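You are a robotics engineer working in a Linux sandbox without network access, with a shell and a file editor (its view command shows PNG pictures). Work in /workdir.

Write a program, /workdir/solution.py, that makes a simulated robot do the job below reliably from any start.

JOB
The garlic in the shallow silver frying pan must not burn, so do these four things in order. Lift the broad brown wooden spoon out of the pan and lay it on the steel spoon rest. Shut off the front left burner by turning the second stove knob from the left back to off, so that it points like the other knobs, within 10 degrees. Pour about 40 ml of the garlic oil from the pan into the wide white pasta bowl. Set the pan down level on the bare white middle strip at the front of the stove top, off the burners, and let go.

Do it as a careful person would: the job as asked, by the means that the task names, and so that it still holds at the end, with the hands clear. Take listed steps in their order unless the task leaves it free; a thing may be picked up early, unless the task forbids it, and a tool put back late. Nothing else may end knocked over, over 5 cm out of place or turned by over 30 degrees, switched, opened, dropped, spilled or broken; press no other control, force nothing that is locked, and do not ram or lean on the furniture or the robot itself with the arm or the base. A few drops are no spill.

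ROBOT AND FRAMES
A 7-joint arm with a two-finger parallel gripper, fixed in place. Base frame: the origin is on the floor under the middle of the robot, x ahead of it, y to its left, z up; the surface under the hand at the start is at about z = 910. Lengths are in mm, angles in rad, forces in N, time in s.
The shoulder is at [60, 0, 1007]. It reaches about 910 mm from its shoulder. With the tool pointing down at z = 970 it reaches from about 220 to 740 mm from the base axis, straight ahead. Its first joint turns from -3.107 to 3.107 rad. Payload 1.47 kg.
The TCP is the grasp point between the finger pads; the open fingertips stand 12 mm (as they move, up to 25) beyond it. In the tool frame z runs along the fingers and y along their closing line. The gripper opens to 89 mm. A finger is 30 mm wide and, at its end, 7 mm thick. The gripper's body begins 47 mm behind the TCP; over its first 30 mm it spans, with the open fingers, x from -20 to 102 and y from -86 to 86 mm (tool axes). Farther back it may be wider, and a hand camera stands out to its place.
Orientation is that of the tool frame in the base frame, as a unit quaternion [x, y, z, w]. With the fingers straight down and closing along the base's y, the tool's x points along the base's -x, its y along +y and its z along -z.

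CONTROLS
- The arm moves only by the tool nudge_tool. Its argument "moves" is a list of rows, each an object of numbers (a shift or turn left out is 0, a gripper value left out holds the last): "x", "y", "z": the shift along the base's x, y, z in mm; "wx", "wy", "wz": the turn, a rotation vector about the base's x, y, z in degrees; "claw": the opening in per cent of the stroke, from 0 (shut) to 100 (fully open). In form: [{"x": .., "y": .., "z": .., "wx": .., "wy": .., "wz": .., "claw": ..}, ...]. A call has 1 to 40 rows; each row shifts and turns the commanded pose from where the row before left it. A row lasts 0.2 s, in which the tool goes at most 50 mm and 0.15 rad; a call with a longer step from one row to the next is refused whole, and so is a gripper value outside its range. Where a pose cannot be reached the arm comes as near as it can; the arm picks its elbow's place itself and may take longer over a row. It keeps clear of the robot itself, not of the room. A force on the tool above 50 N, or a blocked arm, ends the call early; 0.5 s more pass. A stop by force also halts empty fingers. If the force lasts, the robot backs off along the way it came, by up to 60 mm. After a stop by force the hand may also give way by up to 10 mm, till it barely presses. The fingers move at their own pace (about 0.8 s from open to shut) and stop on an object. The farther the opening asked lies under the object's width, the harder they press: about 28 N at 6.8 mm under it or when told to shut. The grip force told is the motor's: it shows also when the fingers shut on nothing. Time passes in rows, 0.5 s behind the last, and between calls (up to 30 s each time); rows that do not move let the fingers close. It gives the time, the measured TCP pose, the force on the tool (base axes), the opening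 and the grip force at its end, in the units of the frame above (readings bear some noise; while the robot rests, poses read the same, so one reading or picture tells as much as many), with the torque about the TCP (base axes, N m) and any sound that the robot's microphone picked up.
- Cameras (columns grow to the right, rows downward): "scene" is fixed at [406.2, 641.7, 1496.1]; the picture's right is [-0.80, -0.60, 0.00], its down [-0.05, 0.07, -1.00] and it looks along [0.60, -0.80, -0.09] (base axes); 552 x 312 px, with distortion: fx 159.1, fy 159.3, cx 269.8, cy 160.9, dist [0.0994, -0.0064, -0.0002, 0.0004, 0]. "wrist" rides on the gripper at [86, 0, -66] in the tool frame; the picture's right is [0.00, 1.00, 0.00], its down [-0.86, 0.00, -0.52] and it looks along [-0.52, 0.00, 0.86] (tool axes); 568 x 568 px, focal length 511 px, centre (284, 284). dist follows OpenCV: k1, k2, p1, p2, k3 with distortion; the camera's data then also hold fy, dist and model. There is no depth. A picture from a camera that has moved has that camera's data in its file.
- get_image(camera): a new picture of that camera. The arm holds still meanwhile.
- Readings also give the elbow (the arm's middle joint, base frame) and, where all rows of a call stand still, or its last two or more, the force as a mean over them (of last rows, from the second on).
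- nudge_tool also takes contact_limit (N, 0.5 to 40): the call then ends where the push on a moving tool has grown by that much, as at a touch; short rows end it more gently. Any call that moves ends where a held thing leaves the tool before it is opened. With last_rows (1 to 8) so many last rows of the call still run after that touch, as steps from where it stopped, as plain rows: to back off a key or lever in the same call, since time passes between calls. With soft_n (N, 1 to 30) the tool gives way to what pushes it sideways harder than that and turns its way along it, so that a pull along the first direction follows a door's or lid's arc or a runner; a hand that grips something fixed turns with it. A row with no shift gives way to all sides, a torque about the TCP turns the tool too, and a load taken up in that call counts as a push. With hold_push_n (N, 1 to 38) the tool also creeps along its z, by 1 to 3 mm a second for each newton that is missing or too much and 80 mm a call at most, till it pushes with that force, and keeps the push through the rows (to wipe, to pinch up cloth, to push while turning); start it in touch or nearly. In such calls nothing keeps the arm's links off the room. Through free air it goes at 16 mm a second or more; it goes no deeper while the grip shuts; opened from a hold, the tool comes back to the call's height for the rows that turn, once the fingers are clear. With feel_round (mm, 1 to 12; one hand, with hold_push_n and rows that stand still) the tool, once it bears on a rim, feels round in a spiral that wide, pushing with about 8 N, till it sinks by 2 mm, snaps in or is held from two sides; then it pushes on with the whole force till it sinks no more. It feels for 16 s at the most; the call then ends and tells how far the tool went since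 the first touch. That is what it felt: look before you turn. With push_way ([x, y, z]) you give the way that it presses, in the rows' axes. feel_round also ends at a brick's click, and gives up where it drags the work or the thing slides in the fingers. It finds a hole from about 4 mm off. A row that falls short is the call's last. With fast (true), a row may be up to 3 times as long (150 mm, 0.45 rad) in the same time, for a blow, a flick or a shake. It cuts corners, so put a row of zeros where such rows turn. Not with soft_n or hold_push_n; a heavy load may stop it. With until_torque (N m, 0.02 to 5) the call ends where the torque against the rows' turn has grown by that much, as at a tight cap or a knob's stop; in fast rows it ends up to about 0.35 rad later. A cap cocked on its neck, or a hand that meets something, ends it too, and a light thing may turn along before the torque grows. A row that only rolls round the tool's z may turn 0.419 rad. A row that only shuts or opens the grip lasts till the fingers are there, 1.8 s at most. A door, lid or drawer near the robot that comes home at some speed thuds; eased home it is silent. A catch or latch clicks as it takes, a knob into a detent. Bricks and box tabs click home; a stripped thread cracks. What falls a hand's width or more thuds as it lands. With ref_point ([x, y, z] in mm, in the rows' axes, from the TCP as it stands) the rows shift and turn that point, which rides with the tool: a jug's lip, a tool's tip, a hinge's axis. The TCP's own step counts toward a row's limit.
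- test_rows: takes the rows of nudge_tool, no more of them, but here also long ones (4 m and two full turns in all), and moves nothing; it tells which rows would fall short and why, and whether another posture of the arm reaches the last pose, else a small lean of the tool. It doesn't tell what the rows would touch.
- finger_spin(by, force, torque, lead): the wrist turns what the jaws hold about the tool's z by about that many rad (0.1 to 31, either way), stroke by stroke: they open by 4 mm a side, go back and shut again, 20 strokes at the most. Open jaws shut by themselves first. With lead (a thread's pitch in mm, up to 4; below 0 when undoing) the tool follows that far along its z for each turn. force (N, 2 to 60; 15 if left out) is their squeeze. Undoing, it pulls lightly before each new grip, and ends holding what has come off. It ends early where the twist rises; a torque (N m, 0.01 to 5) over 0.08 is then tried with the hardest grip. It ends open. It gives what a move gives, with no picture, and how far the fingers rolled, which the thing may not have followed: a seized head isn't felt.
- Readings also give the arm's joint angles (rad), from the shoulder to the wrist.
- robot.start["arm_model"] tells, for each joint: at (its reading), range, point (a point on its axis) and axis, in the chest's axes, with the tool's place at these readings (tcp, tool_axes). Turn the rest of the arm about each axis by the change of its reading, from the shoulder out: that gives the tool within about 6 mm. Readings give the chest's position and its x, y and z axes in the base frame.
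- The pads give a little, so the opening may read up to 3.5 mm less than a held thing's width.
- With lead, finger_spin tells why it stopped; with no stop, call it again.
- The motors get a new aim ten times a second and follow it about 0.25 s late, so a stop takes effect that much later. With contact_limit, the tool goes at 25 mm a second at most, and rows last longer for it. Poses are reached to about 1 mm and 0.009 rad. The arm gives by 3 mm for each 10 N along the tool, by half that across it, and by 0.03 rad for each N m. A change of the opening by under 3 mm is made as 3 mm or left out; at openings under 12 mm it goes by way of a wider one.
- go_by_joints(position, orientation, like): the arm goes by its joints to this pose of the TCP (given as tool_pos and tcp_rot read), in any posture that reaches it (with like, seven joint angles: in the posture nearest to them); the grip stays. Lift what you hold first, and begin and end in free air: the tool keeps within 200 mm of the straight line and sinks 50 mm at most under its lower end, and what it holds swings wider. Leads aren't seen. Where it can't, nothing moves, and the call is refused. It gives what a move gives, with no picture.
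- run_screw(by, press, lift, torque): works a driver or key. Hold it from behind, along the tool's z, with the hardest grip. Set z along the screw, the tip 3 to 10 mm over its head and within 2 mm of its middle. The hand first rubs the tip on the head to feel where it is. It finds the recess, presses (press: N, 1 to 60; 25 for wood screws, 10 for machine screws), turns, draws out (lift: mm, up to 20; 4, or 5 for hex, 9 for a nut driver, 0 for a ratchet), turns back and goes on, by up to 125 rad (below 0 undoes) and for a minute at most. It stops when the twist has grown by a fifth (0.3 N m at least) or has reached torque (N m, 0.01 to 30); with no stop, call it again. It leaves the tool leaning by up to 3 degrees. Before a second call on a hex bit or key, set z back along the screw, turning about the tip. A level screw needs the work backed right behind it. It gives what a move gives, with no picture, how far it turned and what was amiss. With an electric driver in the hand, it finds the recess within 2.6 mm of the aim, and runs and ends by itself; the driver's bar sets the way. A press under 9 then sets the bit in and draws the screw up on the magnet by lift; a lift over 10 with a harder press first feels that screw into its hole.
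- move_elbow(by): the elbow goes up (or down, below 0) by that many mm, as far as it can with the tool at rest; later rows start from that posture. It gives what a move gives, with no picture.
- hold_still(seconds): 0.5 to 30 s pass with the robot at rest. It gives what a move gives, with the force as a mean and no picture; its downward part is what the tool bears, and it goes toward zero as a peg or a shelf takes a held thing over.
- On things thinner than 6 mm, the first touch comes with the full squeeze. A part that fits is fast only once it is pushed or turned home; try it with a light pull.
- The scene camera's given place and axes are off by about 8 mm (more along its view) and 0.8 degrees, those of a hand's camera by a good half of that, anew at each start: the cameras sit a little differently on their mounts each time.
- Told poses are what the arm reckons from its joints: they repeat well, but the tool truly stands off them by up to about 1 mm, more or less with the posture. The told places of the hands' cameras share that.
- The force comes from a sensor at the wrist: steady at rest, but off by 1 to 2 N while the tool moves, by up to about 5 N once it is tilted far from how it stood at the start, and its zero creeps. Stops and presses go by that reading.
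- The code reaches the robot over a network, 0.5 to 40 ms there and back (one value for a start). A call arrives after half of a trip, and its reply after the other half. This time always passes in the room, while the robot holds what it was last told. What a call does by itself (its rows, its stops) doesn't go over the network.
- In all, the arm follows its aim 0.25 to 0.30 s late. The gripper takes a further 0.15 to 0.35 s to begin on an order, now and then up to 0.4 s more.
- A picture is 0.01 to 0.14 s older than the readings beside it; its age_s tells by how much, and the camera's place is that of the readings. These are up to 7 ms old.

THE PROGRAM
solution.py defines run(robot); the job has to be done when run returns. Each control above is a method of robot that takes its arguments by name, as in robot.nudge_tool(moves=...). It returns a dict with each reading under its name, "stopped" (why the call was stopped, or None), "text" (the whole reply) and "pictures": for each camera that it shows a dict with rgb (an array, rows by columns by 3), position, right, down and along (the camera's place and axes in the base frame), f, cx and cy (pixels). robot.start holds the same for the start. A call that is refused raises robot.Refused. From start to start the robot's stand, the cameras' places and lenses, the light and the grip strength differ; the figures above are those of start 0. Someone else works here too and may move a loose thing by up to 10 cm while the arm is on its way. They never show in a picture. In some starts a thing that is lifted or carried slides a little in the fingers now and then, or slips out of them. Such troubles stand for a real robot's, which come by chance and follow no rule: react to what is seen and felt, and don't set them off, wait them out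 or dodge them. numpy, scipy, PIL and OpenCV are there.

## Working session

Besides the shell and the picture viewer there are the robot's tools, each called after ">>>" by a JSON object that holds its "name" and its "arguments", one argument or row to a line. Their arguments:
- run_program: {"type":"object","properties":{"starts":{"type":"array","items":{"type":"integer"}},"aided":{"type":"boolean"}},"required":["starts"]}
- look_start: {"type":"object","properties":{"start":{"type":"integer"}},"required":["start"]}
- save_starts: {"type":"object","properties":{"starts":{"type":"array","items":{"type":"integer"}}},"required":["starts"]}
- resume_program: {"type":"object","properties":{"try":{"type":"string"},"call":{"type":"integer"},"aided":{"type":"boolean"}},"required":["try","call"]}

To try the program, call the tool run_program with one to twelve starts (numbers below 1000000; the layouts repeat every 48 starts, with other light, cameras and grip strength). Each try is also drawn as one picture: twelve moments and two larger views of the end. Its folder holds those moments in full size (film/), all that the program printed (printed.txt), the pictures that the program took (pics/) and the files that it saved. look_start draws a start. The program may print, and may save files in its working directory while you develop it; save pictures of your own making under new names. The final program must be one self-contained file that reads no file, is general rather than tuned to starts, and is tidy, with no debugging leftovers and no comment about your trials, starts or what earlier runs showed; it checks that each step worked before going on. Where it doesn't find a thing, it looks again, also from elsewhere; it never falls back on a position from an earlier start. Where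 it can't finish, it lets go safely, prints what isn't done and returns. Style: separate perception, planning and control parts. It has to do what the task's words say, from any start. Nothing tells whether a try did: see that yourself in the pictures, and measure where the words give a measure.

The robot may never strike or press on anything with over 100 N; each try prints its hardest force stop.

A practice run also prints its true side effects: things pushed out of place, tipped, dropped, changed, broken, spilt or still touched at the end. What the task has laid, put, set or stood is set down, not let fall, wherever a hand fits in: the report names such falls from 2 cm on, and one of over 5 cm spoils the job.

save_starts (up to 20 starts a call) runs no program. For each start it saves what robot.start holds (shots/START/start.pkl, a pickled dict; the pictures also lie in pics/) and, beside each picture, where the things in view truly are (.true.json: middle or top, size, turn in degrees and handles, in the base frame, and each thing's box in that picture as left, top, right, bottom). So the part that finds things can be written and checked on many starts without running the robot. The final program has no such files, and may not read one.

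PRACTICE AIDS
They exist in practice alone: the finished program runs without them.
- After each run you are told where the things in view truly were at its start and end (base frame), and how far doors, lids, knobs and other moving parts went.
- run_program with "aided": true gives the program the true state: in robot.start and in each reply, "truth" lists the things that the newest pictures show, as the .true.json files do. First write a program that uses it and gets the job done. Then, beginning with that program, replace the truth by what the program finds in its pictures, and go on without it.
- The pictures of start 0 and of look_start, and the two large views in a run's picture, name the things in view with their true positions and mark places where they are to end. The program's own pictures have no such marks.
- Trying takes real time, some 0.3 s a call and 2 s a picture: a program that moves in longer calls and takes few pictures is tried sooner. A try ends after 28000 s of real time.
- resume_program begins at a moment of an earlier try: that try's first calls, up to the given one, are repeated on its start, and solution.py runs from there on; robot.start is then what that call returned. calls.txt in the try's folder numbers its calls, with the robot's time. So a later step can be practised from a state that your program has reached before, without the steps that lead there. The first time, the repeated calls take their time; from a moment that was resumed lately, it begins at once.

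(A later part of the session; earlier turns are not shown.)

```bash
cd /workdir/dev; cat src/a_base.py src/b_shapes.py src/d_plan.py
```

```text
"""Take the spoon out of the pan, shut off the burner, pour 40 ml of oil, set the pan down.

Parts: geometry, the shapes of the things, perception, planning, control, the job.
Lengths are in mm and angles in degrees unless a name says otherwise.
"""
import contextlib
import copy
import functools
import itertools

import cv2
import numpy as np
from scipy.ndimage import gaussian_filter1d, label, maximum_filter
from scipy.optimize import least_squares
from scipy.spatial.transform import Rotation


class Trouble(Exception):
    """A step cannot be finished."""


def required(result, complaint):
    if result is None or result is False:
        raise Trouble(complaint)
    return result


# ======================================================================== geometry

X, Y, Z = np.eye(3)


def unit(v):
    return np.asarray(v, float) / np.linalg.norm(v)


def heading(yaw, rise=0.0):
    yaw, rise = np.radians([yaw, rise])
    return np.array([np.cos(yaw) * np.cos(rise), np.sin(yaw) * np.cos(rise), np.sin(rise)])


def wrapped(angle):
    return (angle + 180.0) % 360.0 - 180.0


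def spin(axis, angle):
    return Rotation.from_rotvec(unit(axis) * np.radians(angle)).as_matrix()


def axes(z, x):
    """The rotation with this z axis and an x axis as near as can be to the given one."""
    z = unit(z)
    x = unit(x - z * (x @ z))
    return np.column_stack([x, np.cross(z, x), z])


class Pose:
    """A rigid placement: a position and a rotation matrix."""

    def __init__(self, p=(0, 0, 0), R=np.eye(3)):
        self.p = np.array(p, float)
        self.R = np.array(R, float)

    @staticmethod
    def of(p, yaw=0.0, pitch=0.0, roll=0.0):
        """x points along yaw and rises by pitch; roll lifts the y side."""
        return Pose(p, spin(Z, yaw) @ spin(Y, -pitch) @ spin(X, roll))

    def __matmul__(self, other):
        return Pose(self(other.p), self.R @ other.R)

    def __call__(self, points):
        return np.asarray(points, float) @ self.R.T + self.p

    def inverse(self):
        return Pose(-self.R.T @ self.p, self.R.T)

    def shifted(self, by):
        return Pose(self.p + by, self.R)

    def turned(self, axis, angle, about=None):
        about = self.p if about is None else about
        R = spin(axis, angle)
        return Pose(about + R @ (self.p - about), R @ self.R)

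    def pinned(self, point, place):
        """The same attitude, with a point of its own frame at the given place."""
        return Pose(place - self.R @ point, self.R)

    def step_to(self, other):
        """Shift and rotation vector (degrees) that lead to the other pose."""
        return other.p - self.p, Rotation.from_matrix(other.R @ self.R.T).as_rotvec(degrees=True)

    def gap_to(self, other):
        return tuple(np.linalg.norm(part) for part in self.step_to(other))

    def towards(self, other, share):
        shift, turn = self.step_to(other)
        return Pose(self.p + share * shift, Rotation.from_rotvec(share * turn, degrees=True).as_matrix() @ self.R)

    @property
    def yaw(self):
        return np.degrees(np.arctan2(self.R[1, 0], self.R[0, 0]))

    @property
    def pitch(self):
        return np.degrees(np.arcsin(np.clip(self.R[2, 0], -1, 1)))

    @property
    def lean(self):
        return np.degrees(np.arccos(np.clip(self.R[2, 2], -1, 1)))


# ======================================================================== the robot and the things

WANTED_ML = 40.0
BURNER_FIRST_AFTER = 75.0  # seconds; from then on the burner goes before another try with the spoon
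SURFACE_Z = 914.0
TRANSIT_Z = SURFACE_Z + 310

# In the tool's frame.
JAW_STROKE = 89.0
FINGER_CORNER = np.array([-15.0, 0.0, 24.5])
CAMERA_MOUNT = Pose((87, 0, -67), axes(np.array([-0.517, 0, 0.856]), Y))

# In the stove's frame: origin in the middle of the top's front edge, x out of the front, y to the cook's right.
GRATE_HEIGHT = 20.0
PAN_BURNER = np.array([-165.0, -219.0, GRATE_HEIGHT])
BOWL_BURNER = PAN_BURNER * [1, -1, 1]
STRIP_SPOT = np.array([-107.5, 0.0, 0.0])
PANEL_Z = -76.0

# In each thing's own frame.
SPOON_TIP = np.array([-152.5, 0.0, 0.0])
SPOON_BLADE = np.array([-105.0, 6.0, 0.0])
SPOON_GRIP_AT = np.array([120.0, 0.0, 0.0])
REST_DISH = np.array([-205.0, 0.0, 0.0])
PAN_LIP = np.array([-135.0, 0.0, 46.0])
PAN_GRIP_AT = np.array([213.0, 0.0, 65.0])
PAN_SLIDE_WAY = np.array([1.0, 0.5, 0.13])
BOWL_HEIGHT = 45.0
BOWL_FLOOR = 6.2

# Oil in the bowl: what covers its floor, what raises the pool by a millimetre, how far its edge climbs the wall.
FLOOR_ML = 16.0
POOL_ML_PER_MM = 9.2
MENISCUS = 1.3

# The millilitres that the pan still holds at a tilt.
POUR_TILTS = np.array([26.0, 32.5, 33.9, 35.6, 37.6, 39.8, 41.0, 45.6, 55.0])
POUR_KEPT = np.array([125.0, 77.0, 66.0, 56.0, 46.0, 33.0, 26.0, 13.0, 0.0])


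# ======================================================================== planning: where to look from

# A look, in the stove's frame: target, the camera's yaw, rise and distance from it, the way of the picture's foot.
SURVEY_LOOKS = (((-200, 110, 40), 0, 84, 440, 10), ((-360, 25, 20), 5, 66, 430, 15),
                ((-120, -90, 70), -15, 62, 370, 10), ((-140, -140, 60), 50, 78, 420, 45),
                ((-120, -70, 80), 110, 62, 340, 70))
REST_LOOKS = (((-330, 30, 30), 12, 66, 400, 12), ((-340, 10, 30), -12, 64, 400, 5))
KNOB_LOOKS = (((2, -170, PANEL_Z), -15, 32, 390, 90),)
STRIP_LOOKS = (((-60, 20, 50), -55, 56, 430, 40), ((-50, 30, 50), -35, 78, 430, 40))
PAN_LOOKS = (((-200, 90, 40), -50, 62, 430, 50), ((-130, -140, 60), -20, 78, 400, 50),
             ((-130, -140, 60), -25, 55, 400, 40))
SCAN_OFFSETS = (0, 28, -28, -56, 56, 84, 112, 14, -84, -112)


def look_pose(target, yaw, rise, distance, foot_yaw):
    away = heading(yaw, rise)
    camera = Pose(target + distance * away, axes(-away, np.cross(away, heading(foot_yaw))))
    return camera @ CAMERA_MOUNT.inverse()


def scan_pose(azimuth):
    return look_pose(heading(azimuth) * 580 + Z * (SURFACE_Z + 40), azimuth + 180, 80, 480, azimuth + 180)


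def stove_looks(stove, looks, elsewhere=False):
    """Tool poses for these looks, or for the same targets from other places."""
    aside, lower = (14, 6) if elsewhere else (0, 0)
    return [look_pose(stove(target), stove.yaw + yaw + aside, rise - lower, distance, stove.yaw + foot_yaw)
            for target, yaw, rise, distance, foot_yaw in looks]


def posture(pose, work):
    """Joint angles to stay near: the arm turned towards the wrist, the rest as suits the kind of work."""
    wrist = pose(-Z * (0 if work == "look" else 270))
    facing = np.arctan2(wrist[1], wrist[0])
    return {"look": [facing, -0.6, 0.0, 1.5, 0.0, 0.9, 0.0],
            "spoon": [facing + 1.0, -0.6, -1.2, 2.2, -0.4, 0.8, -0.2],
            "knob": [facing, 0.0, 0.0, 2.2, -1.6, 1.4, 0.0],
            "pan": [facing - 0.6, -0.3, 0.4, 2.6, -1.6, 1.4, 1.2]}[work]


# ======================================================================== planning: grips and ways

def upright(pose):
    return Pose.of(pose.p, pose.yaw, pose.pitch)


def spoon_grasp(spoon, depth):
    """Pinch of the handle's edges, slanted from behind, with the fingers' lowest corner so deep under it."""
    tool = Pose(R=axes(-heading(0, 34), Z))
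    return upright(spoon) @ tool.pinned(FINGER_CORNER, SPOON_GRIP_AT - depth * Z)


def swung_clear(spoon, pan):
    """The spoon, swung on the pan's rim till the fingers have room between its handle and the pan's."""
    along, aside, height = pan.inverse()(spoon(SPOON_GRIP_AT))
    if not (135 < along < 360 and abs(aside) < 44 and height > PAN_LIP[2]):
        return spoon
    return spoon.turned(Z, np.copysign(np.degrees((52 - abs(aside)) / SPOON_GRIP_AT[0]), aside))


def over_rest(rest, past_curl, height, pitch):
    """Spoon pose with its tip so far past the rest's curl and so high, on a line to the dish's middle."""
    attitude = Pose.of((0, 0, 0), rest.yaw + 5, pitch)
    aside = np.tan(np.radians(5)) * (-REST_DISH[0] - past_curl)
    return attitude.pinned(SPOON_TIP, rest([-past_curl, aside, height]))


def lies_on_rest(spoon, rest):
    along, aside, height = rest.inverse()(spoon(SPOON_BLADE)) - REST_DISH
    return -35 < along < 70 and abs(aside) < 32 and height < 45 and abs(wrapped(spoon.yaw - rest.yaw)) < 20


def knob_grasp(knob, back=0.0):
    """Fingers along the knob's axis, on either side of its bar, or so far short of that."""
    out = knob.R[:, 2]
    return Pose(knob.p + out * (31 + back), axes(-out, spin(out, knob_angle(knob)) @ Z))


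def pan_grasp(pan, roll=32.4):
    """Hook grip from the side: one finger under the handle, the other on it, farther out."""
    z = heading(104.5, -3.8)
    return pan @ Pose(PAN_GRIP_AT - 7 * z, spin(z, roll) @ axes(z, -X))


def pan_entry(pan, back=0.0):
    """The hand rolled back so that the open fingers pass the handle, or so far short of that."""
    return pan_grasp(pan, 20.4).shifted(3 * Z) @ Pose(-back * Z)


def pan_seated(tool, jaw_width):
    """Where the hook grip holds the pan: the farther the handle pries the jaws apart, the more the pan tips."""
    hanging = Pose.of((0, 0, 0), -1, 0.75 * (jaw_width - 41)).pinned(PAN_GRIP_AT, PAN_GRIP_AT)
    return tool @ pan_grasp(Pose()).inverse() @ hanging


def way_down(stove, spot):
    """Pan poses from above a spot down to it. On the strip the rim has to slip under the bowl's brim."""
    out, right = stove.R[:, 0], stove.R[:, 1]
    if spot.p[2] > stove.p[2] + GRATE_HEIGHT / 2:
        return [spot.shifted(Z * height + out * ahead) for height, ahead in ((65, 12), (30, 4), (15, 0), (5, 0))]
    return [spot.shifted(Z * height - right * aside).turned(out, -lean)
            for height, aside, lean in ((62, 54, 0), (34, 54, 5), (19, 50, 5), (17, 30, 5), (10, 9, 4), (5, 0, 0))]


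def strip_spot(stove):
    return Pose.of(stove(STRIP_SPOT), stove.yaw + 31)


def stands_on_strip(pan, stove):
    along, aside, height = stove.inverse()(pan.p) - STRIP_SPOT
    return abs(along) < 20 and abs(aside) < 14 and abs(height) < 7 and pan.lean < 3


def gauge_pose(stove, bowl):
    """Level pan pose beside the bowl, from which the hand's camera sees into the bowl."""
    return Pose.of(bowl.p + stove.R @ [10, -285, 51], stove.yaw + 35)


def pour_pose(stove, bowl, tilt, height=22.0, aside=0.0, back=0.0):
    """Pan pose with its lip so high over the bowl's brim, over its middle or off it by so much."""
    yaw = stove.yaw + 12
    lip = bowl.p + Z * (BOWL_HEIGHT + height) - stove.R[:, 1] * aside - heading(yaw) * back
    return Pose.of((0, 0, 0), yaw, tilt).pinned(PAN_LIP, lip)


def way_to_pour(stove, bowl):
    """Pan poses from beside the bowl to a tilt over it at which nothing flows yet."""
    return [Pose.of(bowl.p + stove.R @ [39, -238, 86], stove.yaw + 20),
            pour_pose(stove, bowl, 18, 61, 60, 25), pour_pose(stove, bowl, 26, 31)]


def next_tilt(steepest, poured):
    """Tilt for the next pour, from the steepest tilt so far and what it gave. The first one errs on the short side."""
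    if steepest is None:
        return 36.8
    kept = np.interp(steepest, POUR_TILTS, POUR_KEPT)
    missing = WANTED_ML - poured if poured > 6 else 0.6 * WANTED_ML
    return float(np.interp(missing - kept, -POUR_KEPT, POUR_TILTS))
```

```bash
cd /workdir/dev; cat src/e_arm.py
```

```text
# ======================================================================== control

class Arm:
    """Smooth moves of the tool, or of a thing that it holds."""

    ROW_SECONDS = 0.2
    MOST_ROWS = 39

    def __init__(self, robot):
        self.robot = robot
        self.note(robot.start)

    def note(self, reply):
        self.pose = Pose(reply["tool_pos"], Rotation.from_quat(reply["tcp_rot"]).as_matrix())
        self.width = reply["gripper_width"]
        self.force = np.array(reply["ft_force"])
        self.time = reply["t"]
        return reply.get("stopped")

    def nudge(self, rows, **limits):
        try:
            return self.note(self.robot.nudge_tool(moves=rows, **limits))
        except self.robot.Refused as refusal:
            raise Trouble(f"a move was refused: {refusal}") from refusal

    @staticmethod
    def heed(stopped):
        """Give up the step if a move ended because the arm met or lost something."""
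        if stopped and any(sign in stopped for sign in ("force", "blocked", "left the tool")):
            raise Trouble(stopped)

    def wait(self, seconds):
        self.note(self.robot.hold_still(seconds=seconds))

    def jaws(self, width):
        self.nudge([{"claw": self.per_cent(width)}])

    @staticmethod
    def per_cent(width):
        return float(np.clip(100 * width / JAW_STROKE, 0, 100))

    def jump(self, pose, work):
        """Go up, across into the posture for this kind of work, and down. Joint moves stray, so they stay high."""
        def raised(place):
            return place.shifted(max(0.0, TRANSIT_Z - place.p[2]) * Z)

        if self.pose.p[2] < TRANSIT_Z - 25:
            self.move(raised(self.pose), slack=25)
        above = raised(pose)
        for _ in range(2):
            try:
                self.heed(self.note(self.robot.go_by_joints(
                    position=above.p.tolist(), orientation=Rotation.from_matrix(above.R).as_quat().tolist(),
                    like=[float(angle) for angle in posture(pose, work)])))
                break
            except self.robot.Refused:
                self.move(above, slack=np.inf)
        if pose.p[2] < TRANSIT_Z:
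            required(bool(np.dot(self.pose.gap_to(above), (1, 2)) < 25), "the arm does not reach its goal")
            self.move(pose, slack=np.inf)

    def sample(self, path, hold, speed, turn_rate, ramp):
        """Tool poses, one a row, along the path of the held frame, speeding up and slowing down."""
        grip = hold.inverse()
        path = [self.pose @ hold] + list(path)
        spans = []
        for a, b in zip(path, path[1:]):
            shift, turn = a.gap_to(b)
            spans.append(max(shift / speed, (a @ grip).gap_to(b @ grip)[0] / speed, turn / turn_rate, 1e-3))
        marks = np.r_[0, np.cumsum(spans)]
        for count in itertools.count(1):
            times = (np.arange(count) + 0.5) * self.ROW_SECONDS
            pace = np.minimum(1, np.minimum(times, times[::-1]) / ramp) * self.ROW_SECONDS
            if pace.sum() >= marks[-1]:
                break
        places = np.interp(np.cumsum(pace) * marks[-1] / pace.sum(), marks, np.arange(len(path)))
        legs = np.minimum(places.astype(int), len(spans) - 1)
        return [path[leg].towards(path[leg + 1], place - leg) @ grip for leg, place in zip(legs, places)], legs

    def attempt(self, path, hold=Pose(), speed=220.0, turn_rate=38.0, ramp=0.3, width=None, **limits):
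        """Follow the path once. Gives why it stopped early, if it did, and the part still to go."""
        path = list(path)
        while path:
            poses, legs = self.sample(path, hold, speed, turn_rate, ramp)
            remainder = []
            while len(poses) > self.MOST_ROWS:
                cut = min(len(poses) - 8, self.MOST_ROWS - 5)
                path, remainder = path[:legs[cut]] + [poses[cut] @ hold], path[legs[cut]:] + remainder
                poses, legs = self.sample(path, hold, speed, turn_rate, ramp)
            rows = [dict(zip(("x", "y", "z", "wx", "wy", "wz"), np.r_[a.step_to(b)].tolist()))
                    for a, b in zip([self.pose] + poses, poses)]
            if width is not None:
                rows[0]["claw"] = self.per_cent(width)
            stopped = self.nudge(rows + [{"x": 0.0}], **limits)
            if stopped:
                reached = np.argmin([np.dot(self.pose.gap_to(pose), (1, 3)) for pose in poses])
                return stopped, path[legs[reached]:] + remainder
            path = remainder
        return None, []

    def move(self, *path, hold=Pose(), slack=8.0, **manner):
        """Follow the path to within the slack of its end, unless the tool meets or loses something."""
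        goal = path[-1] @ hold.inverse()
        for _ in range(3):
            stopped, path = self.attempt(path, hold, **manner)
            self.heed(stopped)
            if np.dot(self.pose.gap_to(goal), (1, 2)) < slack:
                return
            path = path or [goal @ hold]
        raise Trouble("the arm does not reach its goal")

    def feel(self, pose, newtons, **manner):
        """Move slowly towards the pose. Tells whether the tool touched something on the way."""
        stopped, _ = self.attempt([pose], speed=22.0, ramp=0.1, contact_limit=newtons, **manner)
        return bool(stopped) and ("force" in stopped or "blocked" in stopped)


class Lookout:
    """Carries the wrist camera about and finds things with it."""

    def __init__(self, robot, arm):
        self.robot, self.arm = robot, arm
        self.seat = Pose()
        self.stove = None
        self.views = []

    def see(self):
        return View(self.robot.get_image(camera="wrist")["pictures"]["wrist"], self.arm.pose, self.arm.width, self.seat)

    def visit(self, poses, work=None):
        """A view from each pose. With a kind of work, the arm takes its posture on the way to the first."""
        views = []
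        for pose in poses:
            if work and not views:
                self.arm.jump(pose, work)
            else:
                self.arm.move(pose, slack=np.inf)
            views.append(self.see())
        return views

    def survey(self):
        """Find the stove, look it over, and learn from these views how the camera sits on the hand."""
        bearing = brightest_bearing(self.robot.start["pictures"]["scene"])
        scans = []
        for offset in SCAN_OFFSETS:
            scans += self.visit([scan_pose(bearing + offset)], "look")
            rough = find_stove(scans) if len(scans) > 1 else None
            if rough is not None and self.look_over(rough, scans[-2:]):
                return
        raise Trouble("the stove was not found")

    def look_over(self, rough, scans):
        """Tells whether the stove is there. If it stands well off the rough place, it is looked over once more."""
        for _ in range(2):
            views = scans + self.visit(stove_looks(rough, SURVEY_LOOKS))
            seat = camera_seat(views)
            views = [View(view.picture, view.tool, view.jaw_width, seat) for view in views]
            stove = refine_stove(views, rough)
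            if stove is None:
                break
            if stove.gap_to(rough)[0] < 50:
                self.seat, self.stove, self.views = seat, stove, views[len(scans):]
                return True
            rough = stove
        return False

    def find(self, name, finder, looks, work):
        """Find a thing in the views at hand, else in new ones from these looks, else from other places."""
        found = finder(self.views, self.stove) if self.views else None
        for elsewhere in (False, True):
            if found is None:
                self.views = self.visit(stove_looks(self.stove, looks, elsewhere), work)
                found = finder(self.views, self.stove)
        if found is None:
            raise Trouble(f"the {name} was not found")
        return found

    def forget(self):
        """Drop the views at hand, as things may have changed since."""
        self.views = []
```

```bash
cd /workdir/dev; cat src/f_job.py
```

```text
# ======================================================================== the job

class Work:
    """Something done with the arm and its camera."""

    def __init__(self, arm, lookout):
        self.arm, self.lookout = arm, lookout

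    @property
    def stove(self):
        return self.lookout.stove


class SpoonWork(Work):
    """Takes the spoon by the end of its handle and slides it in low over the rest, under any pot's handle."""

    held = None
    sag = 0.0

    def lay_on_rest(self):
        looks = REST_LOOKS + SURVEY_LOOKS
        spoon = self.lookout.find("spoon", find_spoon, looks, "look")
        rest = self.lookout.find("spoon rest", find_rest, looks, "look")
        if not lies_on_rest(spoon, rest):
            self.pick_up(spoon, self.lookout.find("pan", find_pan, looks, "look"))
            rest = self.bring_over(rest)
            spoon = self.put_down(over_rest(rest, 264, 32, 3), 23)
            view = self.lookout.visit(stove_looks(self.stove, REST_LOOKS[:1]))
            spoon = required(spoon_near(view, spoon), "the spoon is not where it was laid")
            required(bool(lies_on_rest(spoon, rest)), "the spoon is not on its rest")
        return "the spoon lies on its rest"

    def pick_up(self, spoon, pan):
        arm = self.arm
        required(bool(abs(wrapped(spoon.yaw - self.stove.yaw)) < 110), "the spoon's handle points out of reach")
        arm.jump(spoon_grasp(spoon, -190), "spoon")
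        arm.move(spoon_grasp(spoon, -83), width=32)
        spoon = required(spoon_still_at(self.lookout.see(), spoon), "the spoon has been moved")
        depth = min(22.0, spoon(SPOON_GRIP_AT)[2] - self.stove.p[2] - 2)
        arm.move(spoon_grasp(spoon, -7))
        clear = swung_clear(spoon, pan)
        if clear is not spoon:
            arm.feel(spoon_grasp(spoon, 7), 3)
            arm.move(arm.pose.turned(Z, wrapped(clear.yaw - spoon.yaw), spoon.p), speed=50)
        arm.feel(spoon_grasp(clear, depth), 4)
        arm.jaws(0)
        self.held, self.sag = arm.pose.inverse() @ clear, 0.0
        required(self.holding(), "the fingers missed the spoon")
        self.carry(upright(clear).shifted(70 * Z), speed=90)

    def holding(self):
        return self.held is not None and 12 < self.arm.width < 28

    def carry(self, *path, **manner):
        """Move the spoon along a path, higher by as much as its tip sags, then look at it. Gives that view."""
        arm = self.arm
        hold = arm.pose.inverse() @ upright(arm.pose @ self.held)
        arm.move(*(pose.shifted(self.sag * Z) for pose in path), hold=hold, **manner)
        required(self.holding(), "the spoon has slipped out")
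        view = self.lookout.see()
        self.sag = max(self.sag, spoon_sag(view, arm.pose @ self.held))
        return view

    def bring_over(self, rest):
        """Bring the spoon over the rest, which may have been moved meanwhile. Gives where the rest is."""
        for _ in range(3):
            way = [over_rest(rest, *stop) for stop in ((-15, 90, 17), (40, 84, 14), (130, 70, 11), (264, 55, 7))]
            self.carry(way[0], speed=140, turn_rate=30)
            if rest_still_at(self.carry(*way[1:], speed=140, turn_rate=25), rest) is not None:
                return rest
            self.carry(*way[2::-1], way[0].shifted(120 * Z), speed=140, turn_rate=25)
            self.lookout.forget()
            former, rest = rest, self.lookout.find("spoon rest", find_rest, REST_LOOKS, None)
            self.carry(over_rest(rest, -15, 210, 17), speed=140, turn_rate=30)
            if former.gap_to(rest)[0] < 8:
                self.carry(*way, speed=140, turn_rate=25)
                return rest
        raise Trouble("the spoon rest does not stay in its place")

    def put_down(self, above, reach):
        """Lower the spoon from this pose till it touches, let go and back off. Gives where it should lie."""
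        arm = self.arm
        self.carry(above, speed=60)
        arm.feel(arm.pose.shifted(-(reach + self.sag) * Z), 2.5)
        spoon, self.held = arm.pose @ self.held, None
        self.withdraw()
        return spoon

    def withdraw(self):
        arm = self.arm
        arm.jaws(max(42, arm.width))
        back = arm.pose @ Pose((20, 0, -85))
        arm.move(back, speed=120, slack=np.inf)
        arm.move(back.shifted(60 * Z + 40 * self.stove.R[:, 0]), width=JAW_STROKE, slack=np.inf)

    def recover(self):
        """Free the hand: a spoon that is still held goes down on what is under it."""
        if self.holding():
            spoon = upright(self.arm.pose @ self.held)
            self.put_down(Pose.of(spoon.p, spoon.yaw), spoon.p[2] - self.stove.p[2])
        elif self.arm.pose.p[2] < self.stove.p[2] + 220:
            self.withdraw()
        self.held = None


class KnobWork(Work):
    """Turns the knob clockwise against its stop."""

    def shut_off(self):
        place = self.lookout.find("second knob", find_second_knob, KNOB_LOOKS, "knob")
        views = self.lookout.visit([look_pose(place, self.stove.yaw, 14, 232, self.stove.yaw + 90)])
        knob = required(find_knob(views, self.stove, place), "the knob does not show")
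        if abs(knob_angle(knob)) > 6:
            self.arm.move(knob_grasp(knob, 55), width=27)
            knob = required(find_knob(views + [self.lookout.see()], self.stove, knob.p), "the knob does not show")
            self.turn(knob)
            knob = required(find_knob([self.lookout.see()], self.stove, knob.p), "the knob does not show")
        self.recover()
        required(bool(abs(knob_angle(knob)) <= 6), "the knob is not at off")
        return f"the knob points {knob_angle(knob):.0f} degrees from off"

    def turn(self, knob):
        arm, grasp, out = self.arm, knob_grasp(knob), knob.R[:, 2]
        arm.move(knob_grasp(knob, 24))
        arm.feel(grasp, 5)
        required(bool(arm.pose.gap_to(grasp)[0] < 6), "the fingers do not get round the knob")
        arm.jaws(0)
        required(5 < arm.width < 15, "the fingers missed the knob's bar")
        arm.attempt([arm.pose.turned(out, -knob_angle(knob) - 6)], turn_rate=30, until_torque=0.4)
        arm.jaws(32)
        arm.move(arm.pose.shifted(90 * out))

    def recover(self):
        """Open, back off from the panel and rise over the stove top."""
        arm, out = self.arm, self.stove.R[:, 0]
        ahead, _, height = self.stove.inverse()(arm.pose.p)
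        if ahead < 100 and height < 0:
            arm.jaws(max(32, arm.width))
            arm.move(arm.pose.shifted((120 - ahead) * out), slack=np.inf)
        if arm.pose.p[2] < TRANSIT_Z - 25:
            arm.move(arm.pose.shifted((TRANSIT_Z - arm.pose.p[2]) * Z + 20 * out), width=JAW_STROKE, slack=np.inf)


class PanWork(Work):
    """Holds the pan in a hook grip, pours in portions, looking into the bowl between them, and sets it down."""

    GENTLY = dict(speed=70, turn_rate=12, ramp=0.7)
    held = origin = bowl = steepest = None
    slid = 0.0
    on_strip = False

    def pour(self):
        self.pick_up()
        poured = self.gauge()
        for _ in range(6):
            if poured > WANTED_ML - 4:
                return f"the bowl holds about {poured:.0f} ml"
            self.tip(next_tilt(self.steepest, poured))
            poured = self.gauge()
        raise Trouble(f"the bowl holds only about {poured:.0f} ml")

    def set_on_strip(self):
        self.pick_up()
        self.on_strip = True
        self.put_down(strip_spot(self.stove))
        required(bool(stands_on_strip(self.find(), self.stove)), "the pan does not stand level between the grates")
        return "the pan stands on the strip"

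    def find(self):
        if self.on_strip:
            return self.lookout.find("pan", functools.partial(find_pan, near=STRIP_SPOT), STRIP_LOOKS, None)
        self.bowl = self.lookout.find("bowl", find_bowl, PAN_LOOKS, "pan")
        return self.lookout.find("pan", find_pan, PAN_LOOKS, "pan")

    def pick_up(self):
        if self.holding():
            return
        arm, lookout, pan = self.arm, self.lookout, self.find()
        lookout.forget()
        arm.jump(pan_entry(pan, 130).shifted(30 * Z), "pan")
        arm.jaws(53)
        views = [lookout.see()]
        required(pan_still_at(views, pan), "the pan has been moved")
        arm.move(pan_entry(pan, 50), speed=80)
        pan = required(pan_still_at(views + [lookout.see()], pan), "the pan has been moved")
        required(not arm.feel(pan_entry(pan), 5), "the fingers do not pass the pan's handle")
        arm.move(pan_grasp(pan), turn_rate=15)
        arm.jaws(0)
        self.held, self.origin, self.slid = arm.pose.inverse() @ pan, pan, 0.0
        required(self.holding(), "the fingers missed the pan's handle")
        way = way_down(self.stove, pan)[::-1]
        self.carry(*way[:2], speed=15, turn_rate=6)
        self.carry(*way[2:], **self.GENTLY)

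    def holding(self):
        return self.held is not None and 20 < self.arm.width < 75

    def carry(self, *path, **manner):
        """Move the pan along a path, then see how it sits in the hand. Gives that view."""
        arm = self.arm
        if path:
            arm.move(*path, hold=self.held, **manner)
        required(self.holding(), "the pan has slipped out")
        view = self.lookout.see()
        pan, self.slid = pan_in_hand(view, pan_seated(arm.pose, arm.width), self.slid)
        self.held = arm.pose.inverse() @ pan
        return view

    def gauge(self):
        """Hold the pan level beside the bowl, which may have been moved, and read how much oil is in the bowl."""
        for aside in (0, 0, 20, 40):
            place = gauge_pose(self.stove, self.bowl).shifted(-aside * self.stove.R[:, 1])
            view = self.carry(place, **self.GENTLY)
            bowl = find_bowl([view], self.stove)
            if bowl is not None and bowl.gap_to(self.bowl)[0] < 20:
                return oil_in_bowl(view, (bowl, self.bowl))
            self.bowl = bowl or self.bowl
        raise Trouble("the bowl does not show")

    def tip(self, tilt):
        """Tilt the pan over the bowl, let the oil run, and bring the pan back. It goes back at once if it slides."""
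        arm, way = self.arm, way_to_pour(self.stove, self.bowl)
        self.carry(*way, **self.GENTLY)
        for short in (5, 1.5):
            self.carry(pour_pose(self.stove, self.bowl, tilt - short), speed=30, turn_rate=6)
        width = arm.width
        arm.move(pour_pose(self.stove, self.bowl, tilt), hold=self.held, speed=30, turn_rate=5)
        for _ in range(5):
            if arm.width > width + 0.8:
                break
            arm.wait(0.5)
        self.carry()
        self.steepest = max(self.steepest or 0.0, (arm.pose @ self.held).pitch)
        self.carry(way[-1], speed=70, turn_rate=15)
        self.carry(*way[-2::-1], **self.GENTLY)

    def put_down(self, spot):
        """Lower the pan till the stove bears it, let go and back off."""
        arm, way = self.arm, way_down(self.stove, spot)
        self.carry(*way[:2], **self.GENTLY)
        self.carry(*way[2:-1], speed=25, turn_rate=6)
        hanging = arm.force[2]
        self.carry(way[-1], speed=25, turn_rate=6)
        touched = arm.feel(spot.shifted(-8 * Z) @ self.held.inverse(), 3)
        required(touched or bool(arm.force[2] > hanging + 3), "the pan finds nothing to stand on")
        self.release(Pose.of((arm.pose @ self.held).p, spot.yaw))

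    def release(self, pan):
        arm, width = self.arm, self.arm.width
        self.held = None
        for more in (3.5, 7, 12):
            arm.jaws(width + more)
        arm.move(pan_entry(pan), width=max(55, arm.width), speed=20, turn_rate=12, slack=np.inf)
        self.withdraw()

    def withdraw(self):
        arm = self.arm
        arm.move(arm.pose @ Pose(-75 * Z), speed=60, slack=np.inf)
        arm.move(arm.pose.shifted(220 * Z), width=JAW_STROKE, slack=np.inf)

    def recover(self):
        """Bring a held pan level and clear of the grates; take an empty hand away from the handle."""
        if self.holding():
            pan = self.arm.pose @ self.held
            if pan.pitch > 10:
                self.carry(*way_to_pour(self.stove, self.bowl)[::-1], **self.GENTLY)
            elif pan.p[2] < self.stove.p[2] + 55:
                self.carry(*way_down(self.stove, Pose.of(pan.p * [1, 1, 0] + self.stove.p * Z, pan.yaw))[-2::-1],
                           speed=25, turn_rate=6)
        elif self.arm.pose.p[2] < self.stove.p[2] + 200:
            self.held = None
            self.arm.jaws(60)
            self.withdraw()

    def give_up(self):
        """Put a pan that is still held back where it was taken from."""
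        if self.holding():
            self.put_down(self.origin)


def persist(work, step, tries=3, until=np.inf):
    """Try a step till it has worked, the tries are used up or the time has come. Tells whether it worked."""
    for _ in range(tries):
        try:
            print("Done:", step())
            return True
        except Trouble as trouble:
            print("Trouble:", trouble)
            with contextlib.suppress(Trouble):
                work.recover()
        finally:
            work.lookout.forget()
        if work.arm.time > until:
            break
    return False


def run(robot):
    arm = Arm(robot)
    lookout = Lookout(robot, arm)
    laid = shut = poured = placed = False
    try:
        lookout.survey()
        spoon, knob, pan = (kind(arm, lookout) for kind in (SpoonWork, KnobWork, PanWork))
        laid = persist(spoon, spoon.lay_on_rest, until=BURNER_FIRST_AFTER)
        shut = persist(knob, knob.shut_off, tries=2)
        if not shut:
            lookout.survey()
            shut = persist(knob, knob.shut_off)
        laid = laid or persist(spoon, spoon.lay_on_rest, tries=2)
        if laid and shut:
            poured = persist(pan, pan.pour, tries=4)
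            placed = persist(pan, pan.set_on_strip)
            pan.give_up()
    except Trouble as trouble:
        print("Trouble:", trouble)
    for done, step in ((laid, "laying the spoon on its rest"), (shut, "shutting off the burner"),
                       (poured, "pouring the oil"), (placed, "setting the pan on the strip")):
        if not done:
            print("Not done:", step)
```

```bash
cd /workdir/dev; cat src/c1_view.py src/c20_fit.py src/c22_outlines.py src/c25_cal.py
```

```text
# ======================================================================== perception: pictures

class View:
    """One wrist picture, with the places of the camera and the hand."""

    def __init__(self, picture, tool, jaw_width, seat):
        self.picture, self.tool, self.jaw_width = picture, tool, jaw_width
        self.rgb = np.ascontiguousarray(picture["rgb"], np.uint8)
        self.told = Pose(picture["position"], np.column_stack([picture[k] for k in ("right", "down", "along")]))
        self.camera = self.told @ seat
        self.focal = picture["f"]
        self.centre = np.array([picture["cx"], picture["cy"]]) - 0.5
        self.smooth = cv2.GaussianBlur(self.rgb.astype(np.float32), (0, 0), 0.8)
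        self.clear = self.beside_fingers()

    def beside_fingers(self):
        """Mask of the pixels that the fingers leave free."""
        tip = 25 - 13 * (self.jaw_width / JAW_STROKE) ** 2.5
        profile = ((-1.0, 0), (8, 0), (19, -13), (34, -55), (-1.0, -55))
        clear = np.full(self.rgb.shape[:2], 255, np.uint8)
        for side in (-1, 1):
            hull = [(x, side * (self.jaw_width / 2 + y), tip + z) for x in (-15, 16) for y, z in profile]
            outline = cv2.convexHull(self.project(self.tool(hull))[0].round().astype(np.int32))
            cv2.fillConvexPoly(clear, outline, 0)
            cv2.polylines(clear, [outline], True, 0, 10)
        return clear

    def project(self, points):
        """Pixels and depths of points given in the base frame."""
        local = (points - self.camera.p) @ self.camera.R
        depth = np.maximum(local[..., 2], 1.0)
        return self.centre + self.focal * local[..., :2] / depth[..., None], depth

    def rays(self, pixels):
        local = np.column_stack([(pixels - self.centre) / self.focal, np.ones(len(pixels))])
        return local @ self.camera.R.T / np.linalg.norm(local, axis=1)[:, None]

    def shows(self, pixels, border=2.0):
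        size = np.array(self.rgb.shape[1::-1])
        inside = ((pixels > border) & (pixels < size - 1 - border)).all(-1)
        column, row = np.moveaxis(np.clip(pixels, 0, size - 1).astype(int), -1, 0)
        return inside & (self.clear[row, column] > 0)

    def read(self, image, pixels):
        """The image's values at an array of pixels with two leading axes."""
        pixels = np.clip(pixels, -10, 10000).astype(np.float32)
        return cv2.remap(image, pixels[..., 0], pixels[..., 1], cv2.INTER_LINEAR, borderMode=cv2.BORDER_REPLICATE)

    def flatten(self, image, plane, xs, ys):
        """The image laid onto a grid in a plane (rows along y), and where it is valid."""
        grid = np.stack(np.meshgrid(xs, ys, [0.0]), -1)[:, :, 0]
        pixels, _ = self.project(plane(grid))
        return self.read(image, pixels), self.shows(pixels)

    def painted(self, shares):
        """This view with a map of shares, 0 to 1, in place of its picture."""
        twin = copy.copy(self)
        twin.smooth = np.dstack([20 + 200 * shares] * 3).astype(np.float32)
        return twin

    def without_wood(self):
        """This view with the wooden pixels, and those next to them, left out."""
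        wooden = 255 * (self.wood > 0.5).astype(np.uint8)
        twin = copy.copy(self)
        twin.clear = self.clear & ~cv2.dilate(wooden, np.ones((7, 7), np.uint8))
        vars(twin).pop("edges", None)
        return twin

    def tint(self):
        """Against the picture's own white, in logarithms: red over green, green over blue, and lightness."""
        shade = np.log(self.smooth + 14)
        samples = shade[::4, ::4][self.smooth[::4, ::4].max(2) < 250]
        whites = samples[samples[:, 1] >= np.percentile(samples[:, 1], 80)]
        red, green, blue = np.moveaxis(shade - np.median(whites, axis=0), 2, 0)
        return red - green, green - blue, green

    def wood(self):
        redness, yellowness, light = self.tint
        margins = yellowness - 0.17 + 0.19 * light, redness - yellowness + 0.27, (light + 1.8) / 3
        return np.clip(0.5 + np.minimum.reduce(margins) / 0.16, 0, 1)

    def oil(self):
        redness, yellowness, _ = self.tint
        return np.clip(0.5 + np.minimum(yellowness - 0.4, yellowness - redness - 0.3) / 0.16, 0, 1)

    def edges(self):
        """Blurred edge directions: two channels that ignore which side is lighter, two that point to it."""
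        grey = np.log(self.smooth.mean(2) + 30)
        across, down = (cv2.Sobel(grey, cv2.CV_32F, *order) / 8 for order in ((1, 0), (0, 1)))
        steepness = np.hypot(across, down) + 1e-6
        across, down = across / steepness, down / steepness
        crest = np.maximum(steepness - cv2.GaussianBlur(steepness, (0, 0), 2.5), 0)
        weight = np.tanh(crest / 0.025) * (self.clear > 0)
        field = np.dstack([across ** 2 - down ** 2, 2 * across * down, across, down]) * weight[..., None]
        field = cv2.GaussianBlur(field, (0, 0), 3.5)
        field[[0, -1]] = field[:, [0, -1]] = 0
        return field


# ======================================================================== perception: outlines

class Outline:
    """Points along a thing's edges, in its own frame. Seen from above, the outside is to their right."""

    def __init__(self, points, tangents, roundness, contrast):
        self.points, self.tangents, self.roundness, self.contrast = points, tangents, roundness, contrast

    @staticmethod
    def along(corners, spacing=5.0, roundness=0.0, contrast=0):
        """roundness is the edge's radius; contrast is 1 if the outside is lighter, -1 if darker, 0 if either."""
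        corners = np.asarray(corners, float)
        marks = np.r_[0, np.cumsum(np.linalg.norm(np.diff(corners, axis=0), axis=1))]
        stops = np.linspace(0, marks[-1], max(2, round(marks[-1] / spacing) + 1))
        path = np.column_stack([np.interp(stops, marks, column) for column in corners.T])
        steps = np.diff(path, axis=0)
        same = np.ones(len(steps))
        return Outline((path[1:] + path[:-1]) / 2, steps / np.linalg.norm(steps, axis=1)[:, None],
                       roundness * same, contrast * same)

    @staticmethod
    def ring(radius, height, spacing=6.0, start=0.0, end=360.0, roundness=0.0, contrast=0):
        count = round(np.radians(end - start) * radius / spacing)
        angles = np.radians(start + (np.arange(count) + 0.5) * (end - start) / count)
        cos, sin, same = np.cos(angles), np.sin(angles), np.ones(count)
        return Outline(np.column_stack([radius * cos, radius * sin, height * same]),
                       np.column_stack([-sin, cos, 0 * same]), roundness * same, contrast * same)

    def __add__(self, other):
        return Outline(*(np.concatenate(both) for both in zip(vars(self).values(), vars(other).values())))

    def mirrored(self):
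        """This outline together with its mirror image in y."""
        return self + Outline(self.points * [1, -1, 1], self.tangents * [-1, 1, -1], self.roundness, self.contrast)

    def thinned(self, count):
        return Outline(*(part[::max(1, len(part) // count)] for part in vars(self).values()))

    def seen_from(self, view, pose):
        """Where the edge points should show, their outward directions there, and their depths."""
        pixels, depth = view.project(pose(self.points))
        ahead = view.project(pose(self.points + self.tangents))[0] - pixels
        outward = ahead[:, ::-1] * [-1, 1] / (np.linalg.norm(ahead, axis=1)[:, None] + 1e-9)
        return pixels + outward * (self.roundness * view.focal / depth)[:, None], outward, depth


def nearest_edges(view, pixels, outward, contrast, reach):
    """How far outward of each pixel the likeliest edge lies, and how strong it is. Soft shadows count little."""
    steps = np.arange(-reach - 4.5, reach + 4.6, 0.5)
    profile = view.read(view.smooth, pixels[:, None] + steps[:, None] * outward[:, None])
    slope = profile[:, 10:-6] - profile[:, 6:-10]
    strength = np.linalg.norm(slope, axis=2) * (slope.sum(2) * contrast[:, None] >= 0)
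    before, here, after = strength[:, :-2], strength[:, 1:-1], strength[:, 2:]
    gradual = np.linalg.norm(profile[:, 17:-1] - profile[:, 1:-17], axis=2) / 4
    sharpness = np.clip(2 * (1 - gradual / (here + 1e-6)), 0, 1)
    steps = steps[9:-9]
    relative = sharpness * here / (profile[:, 9:-9].mean(2) + 20)
    merit = ((here >= before) & (here > after)) * np.tanh(relative / 0.5) * np.exp(-(steps / reach) ** 2)
    best = np.arange(len(pixels)), merit.argmax(1)
    between = (before[best] - after[best]) / np.minimum(before[best] - 2 * here[best] + after[best], -1e-6)
    return steps[best[1]] + 0.25 * np.clip(between, -1, 1), relative[best] * (merit[best] > 0)


def edge_gaps(view, outline, pose, reach):
    """For the visible points: pixels to their edges, weights, and how a small move of the thing changes them."""
    pixels, outward, depth = outline.seen_from(view, pose)
    shown = view.shows(pixels) & (depth > 30)
    if not shown.any():
        return np.zeros(0), np.zeros(0), np.zeros((0, 6))
    pixels, outward, depth = pixels[shown], outward[shown], depth[shown]
    gaps, strength = nearest_edges(view, pixels, outward, outline.contrast[shown], reach)
    slant = (outward * (pixels - view.centre)).sum(1) / view.focal
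    push = np.column_stack([outward, -slant]) * (view.focal / depth)[:, None] @ view.camera.R.T @ pose.R
    return gaps, np.clip((strength - 0.04) / 0.08, 0, 1), np.hstack([push, np.cross(outline.points[shown], push)])


def support(views, outline, pose, slack=1.5):
    """The share of the outline's visible points that lie on edges, and how many are visible."""
    gaps, weights, _ = (np.concatenate(part) for part in zip(*(edge_gaps(v, outline, pose, 2 * slack) for v in views)))
    return float(((np.abs(gaps) < slack) * weights).sum() / max(len(gaps), 20)), len(gaps)


def fit(views, outline, pose, freedom, reaches=(8, 5, 3, 2), pivot=np.zeros(3)):
    """Move the pose till the outline lies on edges. freedom: how far it may be off along and about its axes."""
    freedom = np.r_[freedom[:3], np.radians(freedom[3:])]
    moved = np.zeros(6)
    for reach in reaches:
        gaps, weights, effect = (np.concatenate(part) for part in
                                 zip(*(edge_gaps(view, outline, pose, reach) for view in views)))
        effect[:, 3:] -= np.cross(pivot, effect[:, :3])
        effect *= freedom
        step = np.zeros(6)
        for scale in reach * np.array([0.6, 0.4, 0.3, 0.25, 0.25]):
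            trust = weights / (1 + ((gaps - effect @ step) / scale) ** 2) ** 2 / 6
            step = np.linalg.solve(effect.T * trust @ effect + np.eye(6), effect.T @ (trust * gaps) - moved)
        moved += step
        step *= freedom
        pose = pose @ Pose(R=Rotation.from_rotvec(step[3:]).as_matrix()).pinned(pivot, pivot + step[:3])
    return pose


def coverage(views, outline, pose, shifts):
    """For each shift of the pose: how much edge lies under the outline."""
    points = pose(outline.points)
    total = np.zeros(len(shifts))
    for view in views:
        pixels, outward, _ = outline.seen_from(view, pose)
        moved = view.project(points + shifts[:, None])[0] + (pixels - view.project(points)[0])
        x, y = outward.T
        either = outline.contrast == 0
        wanted = np.column_stack([(x * x - y * y) * either, 2 * x * y * either, outward * outline.contrast[:, None]])
        total += np.einsum("snc,nc->s", view.read(view.edges, moved), wanted)
    return total


def best_of(views, outline, poses):
    return max(poses, key=lambda pose: support(views, outline, pose)[0])


def best_fit(views, outline, guesses, *manner):
    """Of the fits that begin at these guesses, the one with the most support."""
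    return best_of(views, outline, [fit(views, outline, guess, *manner) for guess in guesses])


def search(views, outline, guess, radius, step, turns=(0.0,), pivot=np.zeros(3)):
    """The guess, shifted in its own xy plane and turned about its z, where the outline lies best on edges."""
    offsets = np.arange(-radius, radius + 0.1, step)
    shifts = np.stack(np.meshgrid(offsets, offsets, [0.0]), -1).reshape(-1, 3) @ guess.R.T
    poses = [guess.turned(guess.R[:, 2], turn, guess(pivot)) for turn in turns]
    scores = np.array([coverage(views, outline.thinned(50), pose, shifts) for pose in poses])
    peaks = scores == maximum_filter(scores.reshape(len(poses), len(offsets), -1), 3).reshape(scores.shape)
    turn_of, shift_of = np.unravel_index(np.argsort(-scores * peaks, axis=None)[:5], scores.shape)
    guesses = [poses[turn].shifted(shifts[shift]) for turn, shift in zip(turn_of, shift_of)]
    freedom = (step, step, 0, 0, 0, np.ptp(turns[:2]))
    return best_fit(views, outline, guesses, freedom, (10, 7, 5, 3, 2), pivot)


# ======================================================================== perception: what the things look like

FINGERS = (Outline.along([(-14, 44.4, 8), (-14, 44.4, -7)], 1.5, contrast=1)
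           + Outline.along([(11, 44.4, 10.5), (-11, 44.4, 10.5)], 1.5, contrast=1)
           + Outline.along([(15, 51, 11), (15, 47.5, 11)], 1, contrast=1)).mirrored()

STOVE = (Outline.along([(6.3, 0, -0.4), (6.3, 378, -0.4)], 10, contrast=-1)
         + Outline.along([(0, 381, 0), (-330, 381, 0)], 10, contrast=-1)
         + Outline.along([(-480, 112.3, 0), (-60, 112.3, 0)], 10, contrast=1)
         + Outline.along([(-48.3, 120, 0), (-48.3, 320, 0)], 10, contrast=1)).mirrored()

REST = (Outline.along([(-14, 39, 29.5), (-45, 38.3, 29), (-80, 38.3, 25), (-105, 41, 22), (-122, 44.5, 21),
                       (-135, 51.5, 20), (-150, 55.7, 19.5), (-180, 58, 19.5), (-195, 56.5, 20), (-209, 52.4, 20.3),
                       (-222, 44, 21), (-232.5, 33, 22), (-239, 19.5, 22.3), (-242.6, 0, 22.5)], 6, contrast=1)
        + Outline.along([(-16.6, 0, 10.7), (-16.6, 36, 10.7)], 4, roundness=17.9, contrast=1)).mirrored()

SPOON = Outline.along([(-148, -18, 4), (-142, -22.5, 4), (-123, -26.3, 3.6), (-104, -24, 1.7), (-84, -21, 0.3),
                       (-65, -15.7, 0.3), (-46, -11.7, 1.2), (-26, -8.4, 2.4), (0, -7, 2.5), (53, -7.6, 1.5),
                       (133, -9.2, 1.2), (144, -8.8, 1), (149.5, -5, 0), (151, 0, 0), (149, 4.7, 0), (143.5, 8.7, 1.5),
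                       (57, 8.2, 2.3), (10, 8.5, 2), (-12, 10.8, 2.7), (-27, 14.5, 3.3), (-39, 21, 3.3), (-65, 33, 2.5),
                       (-80, 38, 2.2), (-98, 39.3, 2.8), (-120, 36.5, 3.5), (-136, 27.3, 3.7), (-145.3, 9.7, 4.2),
                       (-149.7, -9.5, 4.4), (-148, -18, 4)], 4, roundness=2)

PAN_RIM = Outline.ring(133.3, 45.3, roundness=2.2)
PAN_HANDLE = (Outline.along([(142, -4.4, 45.2), (160, -4.5, 52.2), (180, -5.3, 58.3), (199, -6.4, 63.7),
                             (218, -7.8, 68.8), (238, -8.7, 72.9), (258, -8.8, 76.6), (277, -8.6, 80),
                             (297, -8.6, 81.6), (318, -8.3, 82)], 4, roundness=3.4)
              + Outline.along([(321, -9.2, 82.4), (326, -8, 82.5), (329.5, -5, 82.8), (330.8, 0, 83)], 2, roundness=2)
              ).mirrored()
PAN = PAN_RIM + PAN_HANDLE
PAN_FROM_THE_SIDE = (
    Outline.along([(138, -4.1, 43.4), (162, -5.2, 52.7), (185, -6.2, 60.5), (208.6, -7, 65.7), (240, -8.4, 72.9)],
                  2, roundness=3.5)
    + Outline.along([(230, 8.8, 70.4), (195, 6.4, 61.5), (172, 4.6, 54.4), (161, 3.6, 50.6), (143, 4.2, 44)],
                    2, roundness=3.5)
    + Outline.along([(197.1, -5, 66.8), (197.1, 7, 66.8)], 0.4)
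    + Outline.ring(133.3, 45.5, 1.5, -14, 28, roundness=2.2)
    + Outline.along([(117.7, 62.4, 44.9), (109.1, 76, 44.1), (99.1, 88.6, 43.5), (87.7, 99.9, 42.9)], 2, roundness=2.2))

BOWL = Outline.ring(113, 45, roundness=2.2, contrast=-1)

KNOB_SKIRT = Outline.ring(20.4, -2.5, 3, contrast=1)
KNOB_MARK = Outline.along([(5, -1.5, 23), (17.5, -1.5, 23), (17.5, 1.5, 23), (5, 1.5, 23), (5, -1.5, 23)], 1.5,
                          contrast=-1)
KNOB = KNOB_SKIRT + KNOB_MARK


# ======================================================================== perception: the camera's seat on the hand

def shared_points(views):
    """For pairs of views that look the same way: the pixels of the spots that both show."""
    features = []
    for view in views:
        grey = (255 * np.sqrt(cv2.cvtColor(view.rgb, cv2.COLOR_RGB2GRAY) / 255)).astype(np.uint8)
        spots, marks = cv2.SIFT_create(900, contrastThreshold=0.015).detectAndCompute(grey, view.clear)
        if len(spots) > 2:
            features.append((view, np.array([spot.pt for spot in spots]) - 0.25, marks))
    pairs = []
    for (a, in_a, marks_a), (b, in_b, marks_b) in itertools.combinations(features, 2):
        if a.told.gap_to(b.told)[0] > 30 and a.told.R[:, 2] @ b.told.R[:, 2] > 0.65:
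            good = [best for best, second in cv2.BFMatcher().knnMatch(marks_a, marks_b, k=2)
                    if best.distance < 0.75 * second.distance]
            pairs.append((a, b, in_a[[m.queryIdx for m in good]], in_b[[m.trainIdx for m in good]]))
    return pairs


def ray_misses(a, b, in_a, in_b):
    """By how many pixels the rays of matched spots pass each other."""
    base = unit(b.camera.p - a.camera.p)
    from_a, from_b = np.cross(a.rays(in_a), base), np.cross(b.rays(in_b), base)
    return a.focal * (from_a * b.rays(in_b)).sum(1) / np.sqrt((from_a ** 2 + from_b ** 2).sum(1))


def camera_seat(views):
    """How the camera really sits: shifted so that the open fingers fit, turned so that the views agree."""
    pairs = shared_points(views)
    first = views[0]
    brightest = dict(first.picture, rgb=np.max([view.rgb for view in views], axis=0))
    fingers = View(brightest, first.tool, first.jaw_width, Pose())
    fingers.clear[:] = 255
    pivot = CAMERA_MOUNT.inverse()(np.zeros(3))

    def seat(shift, turn):
        pose = Pose(R=Rotation.from_rotvec(turn / 1000).as_matrix()).pinned(pivot, pivot + shift)
        for view in views + [fingers]:
            view.camera = view.told @ pose
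        return pose

    def misses(turn, shift, pairs):
        seat(shift, turn)
        return np.concatenate([ray_misses(*pair) for pair in pairs] + [turn / 20])

    shift, turn = np.zeros(3), np.zeros(3)
    for bound, reaches in ((16.0, (60, 40, 20, 10, 5, 3)), (4.0, (8, 4, 2)), (2.0, (4, 2))):
        seen = fit([fingers], FINGERS, first.tool, (12, 12, 12, 1, 0, 0), reaches)
        shift = shift - (seen.p - first.tool.p) @ first.told.R
        seat(shift, turn)
        near = [np.abs(ray_misses(*pair)) < bound for pair in pairs]
        kept = [(a, b, in_a[keep], in_b[keep]) for (a, b, in_a, in_b), keep in zip(pairs, near)]
        turn = least_squares(misses, turn, args=(shift, kept), loss="cauchy", f_scale=bound / 6).x
    return seat(shift, turn)
```

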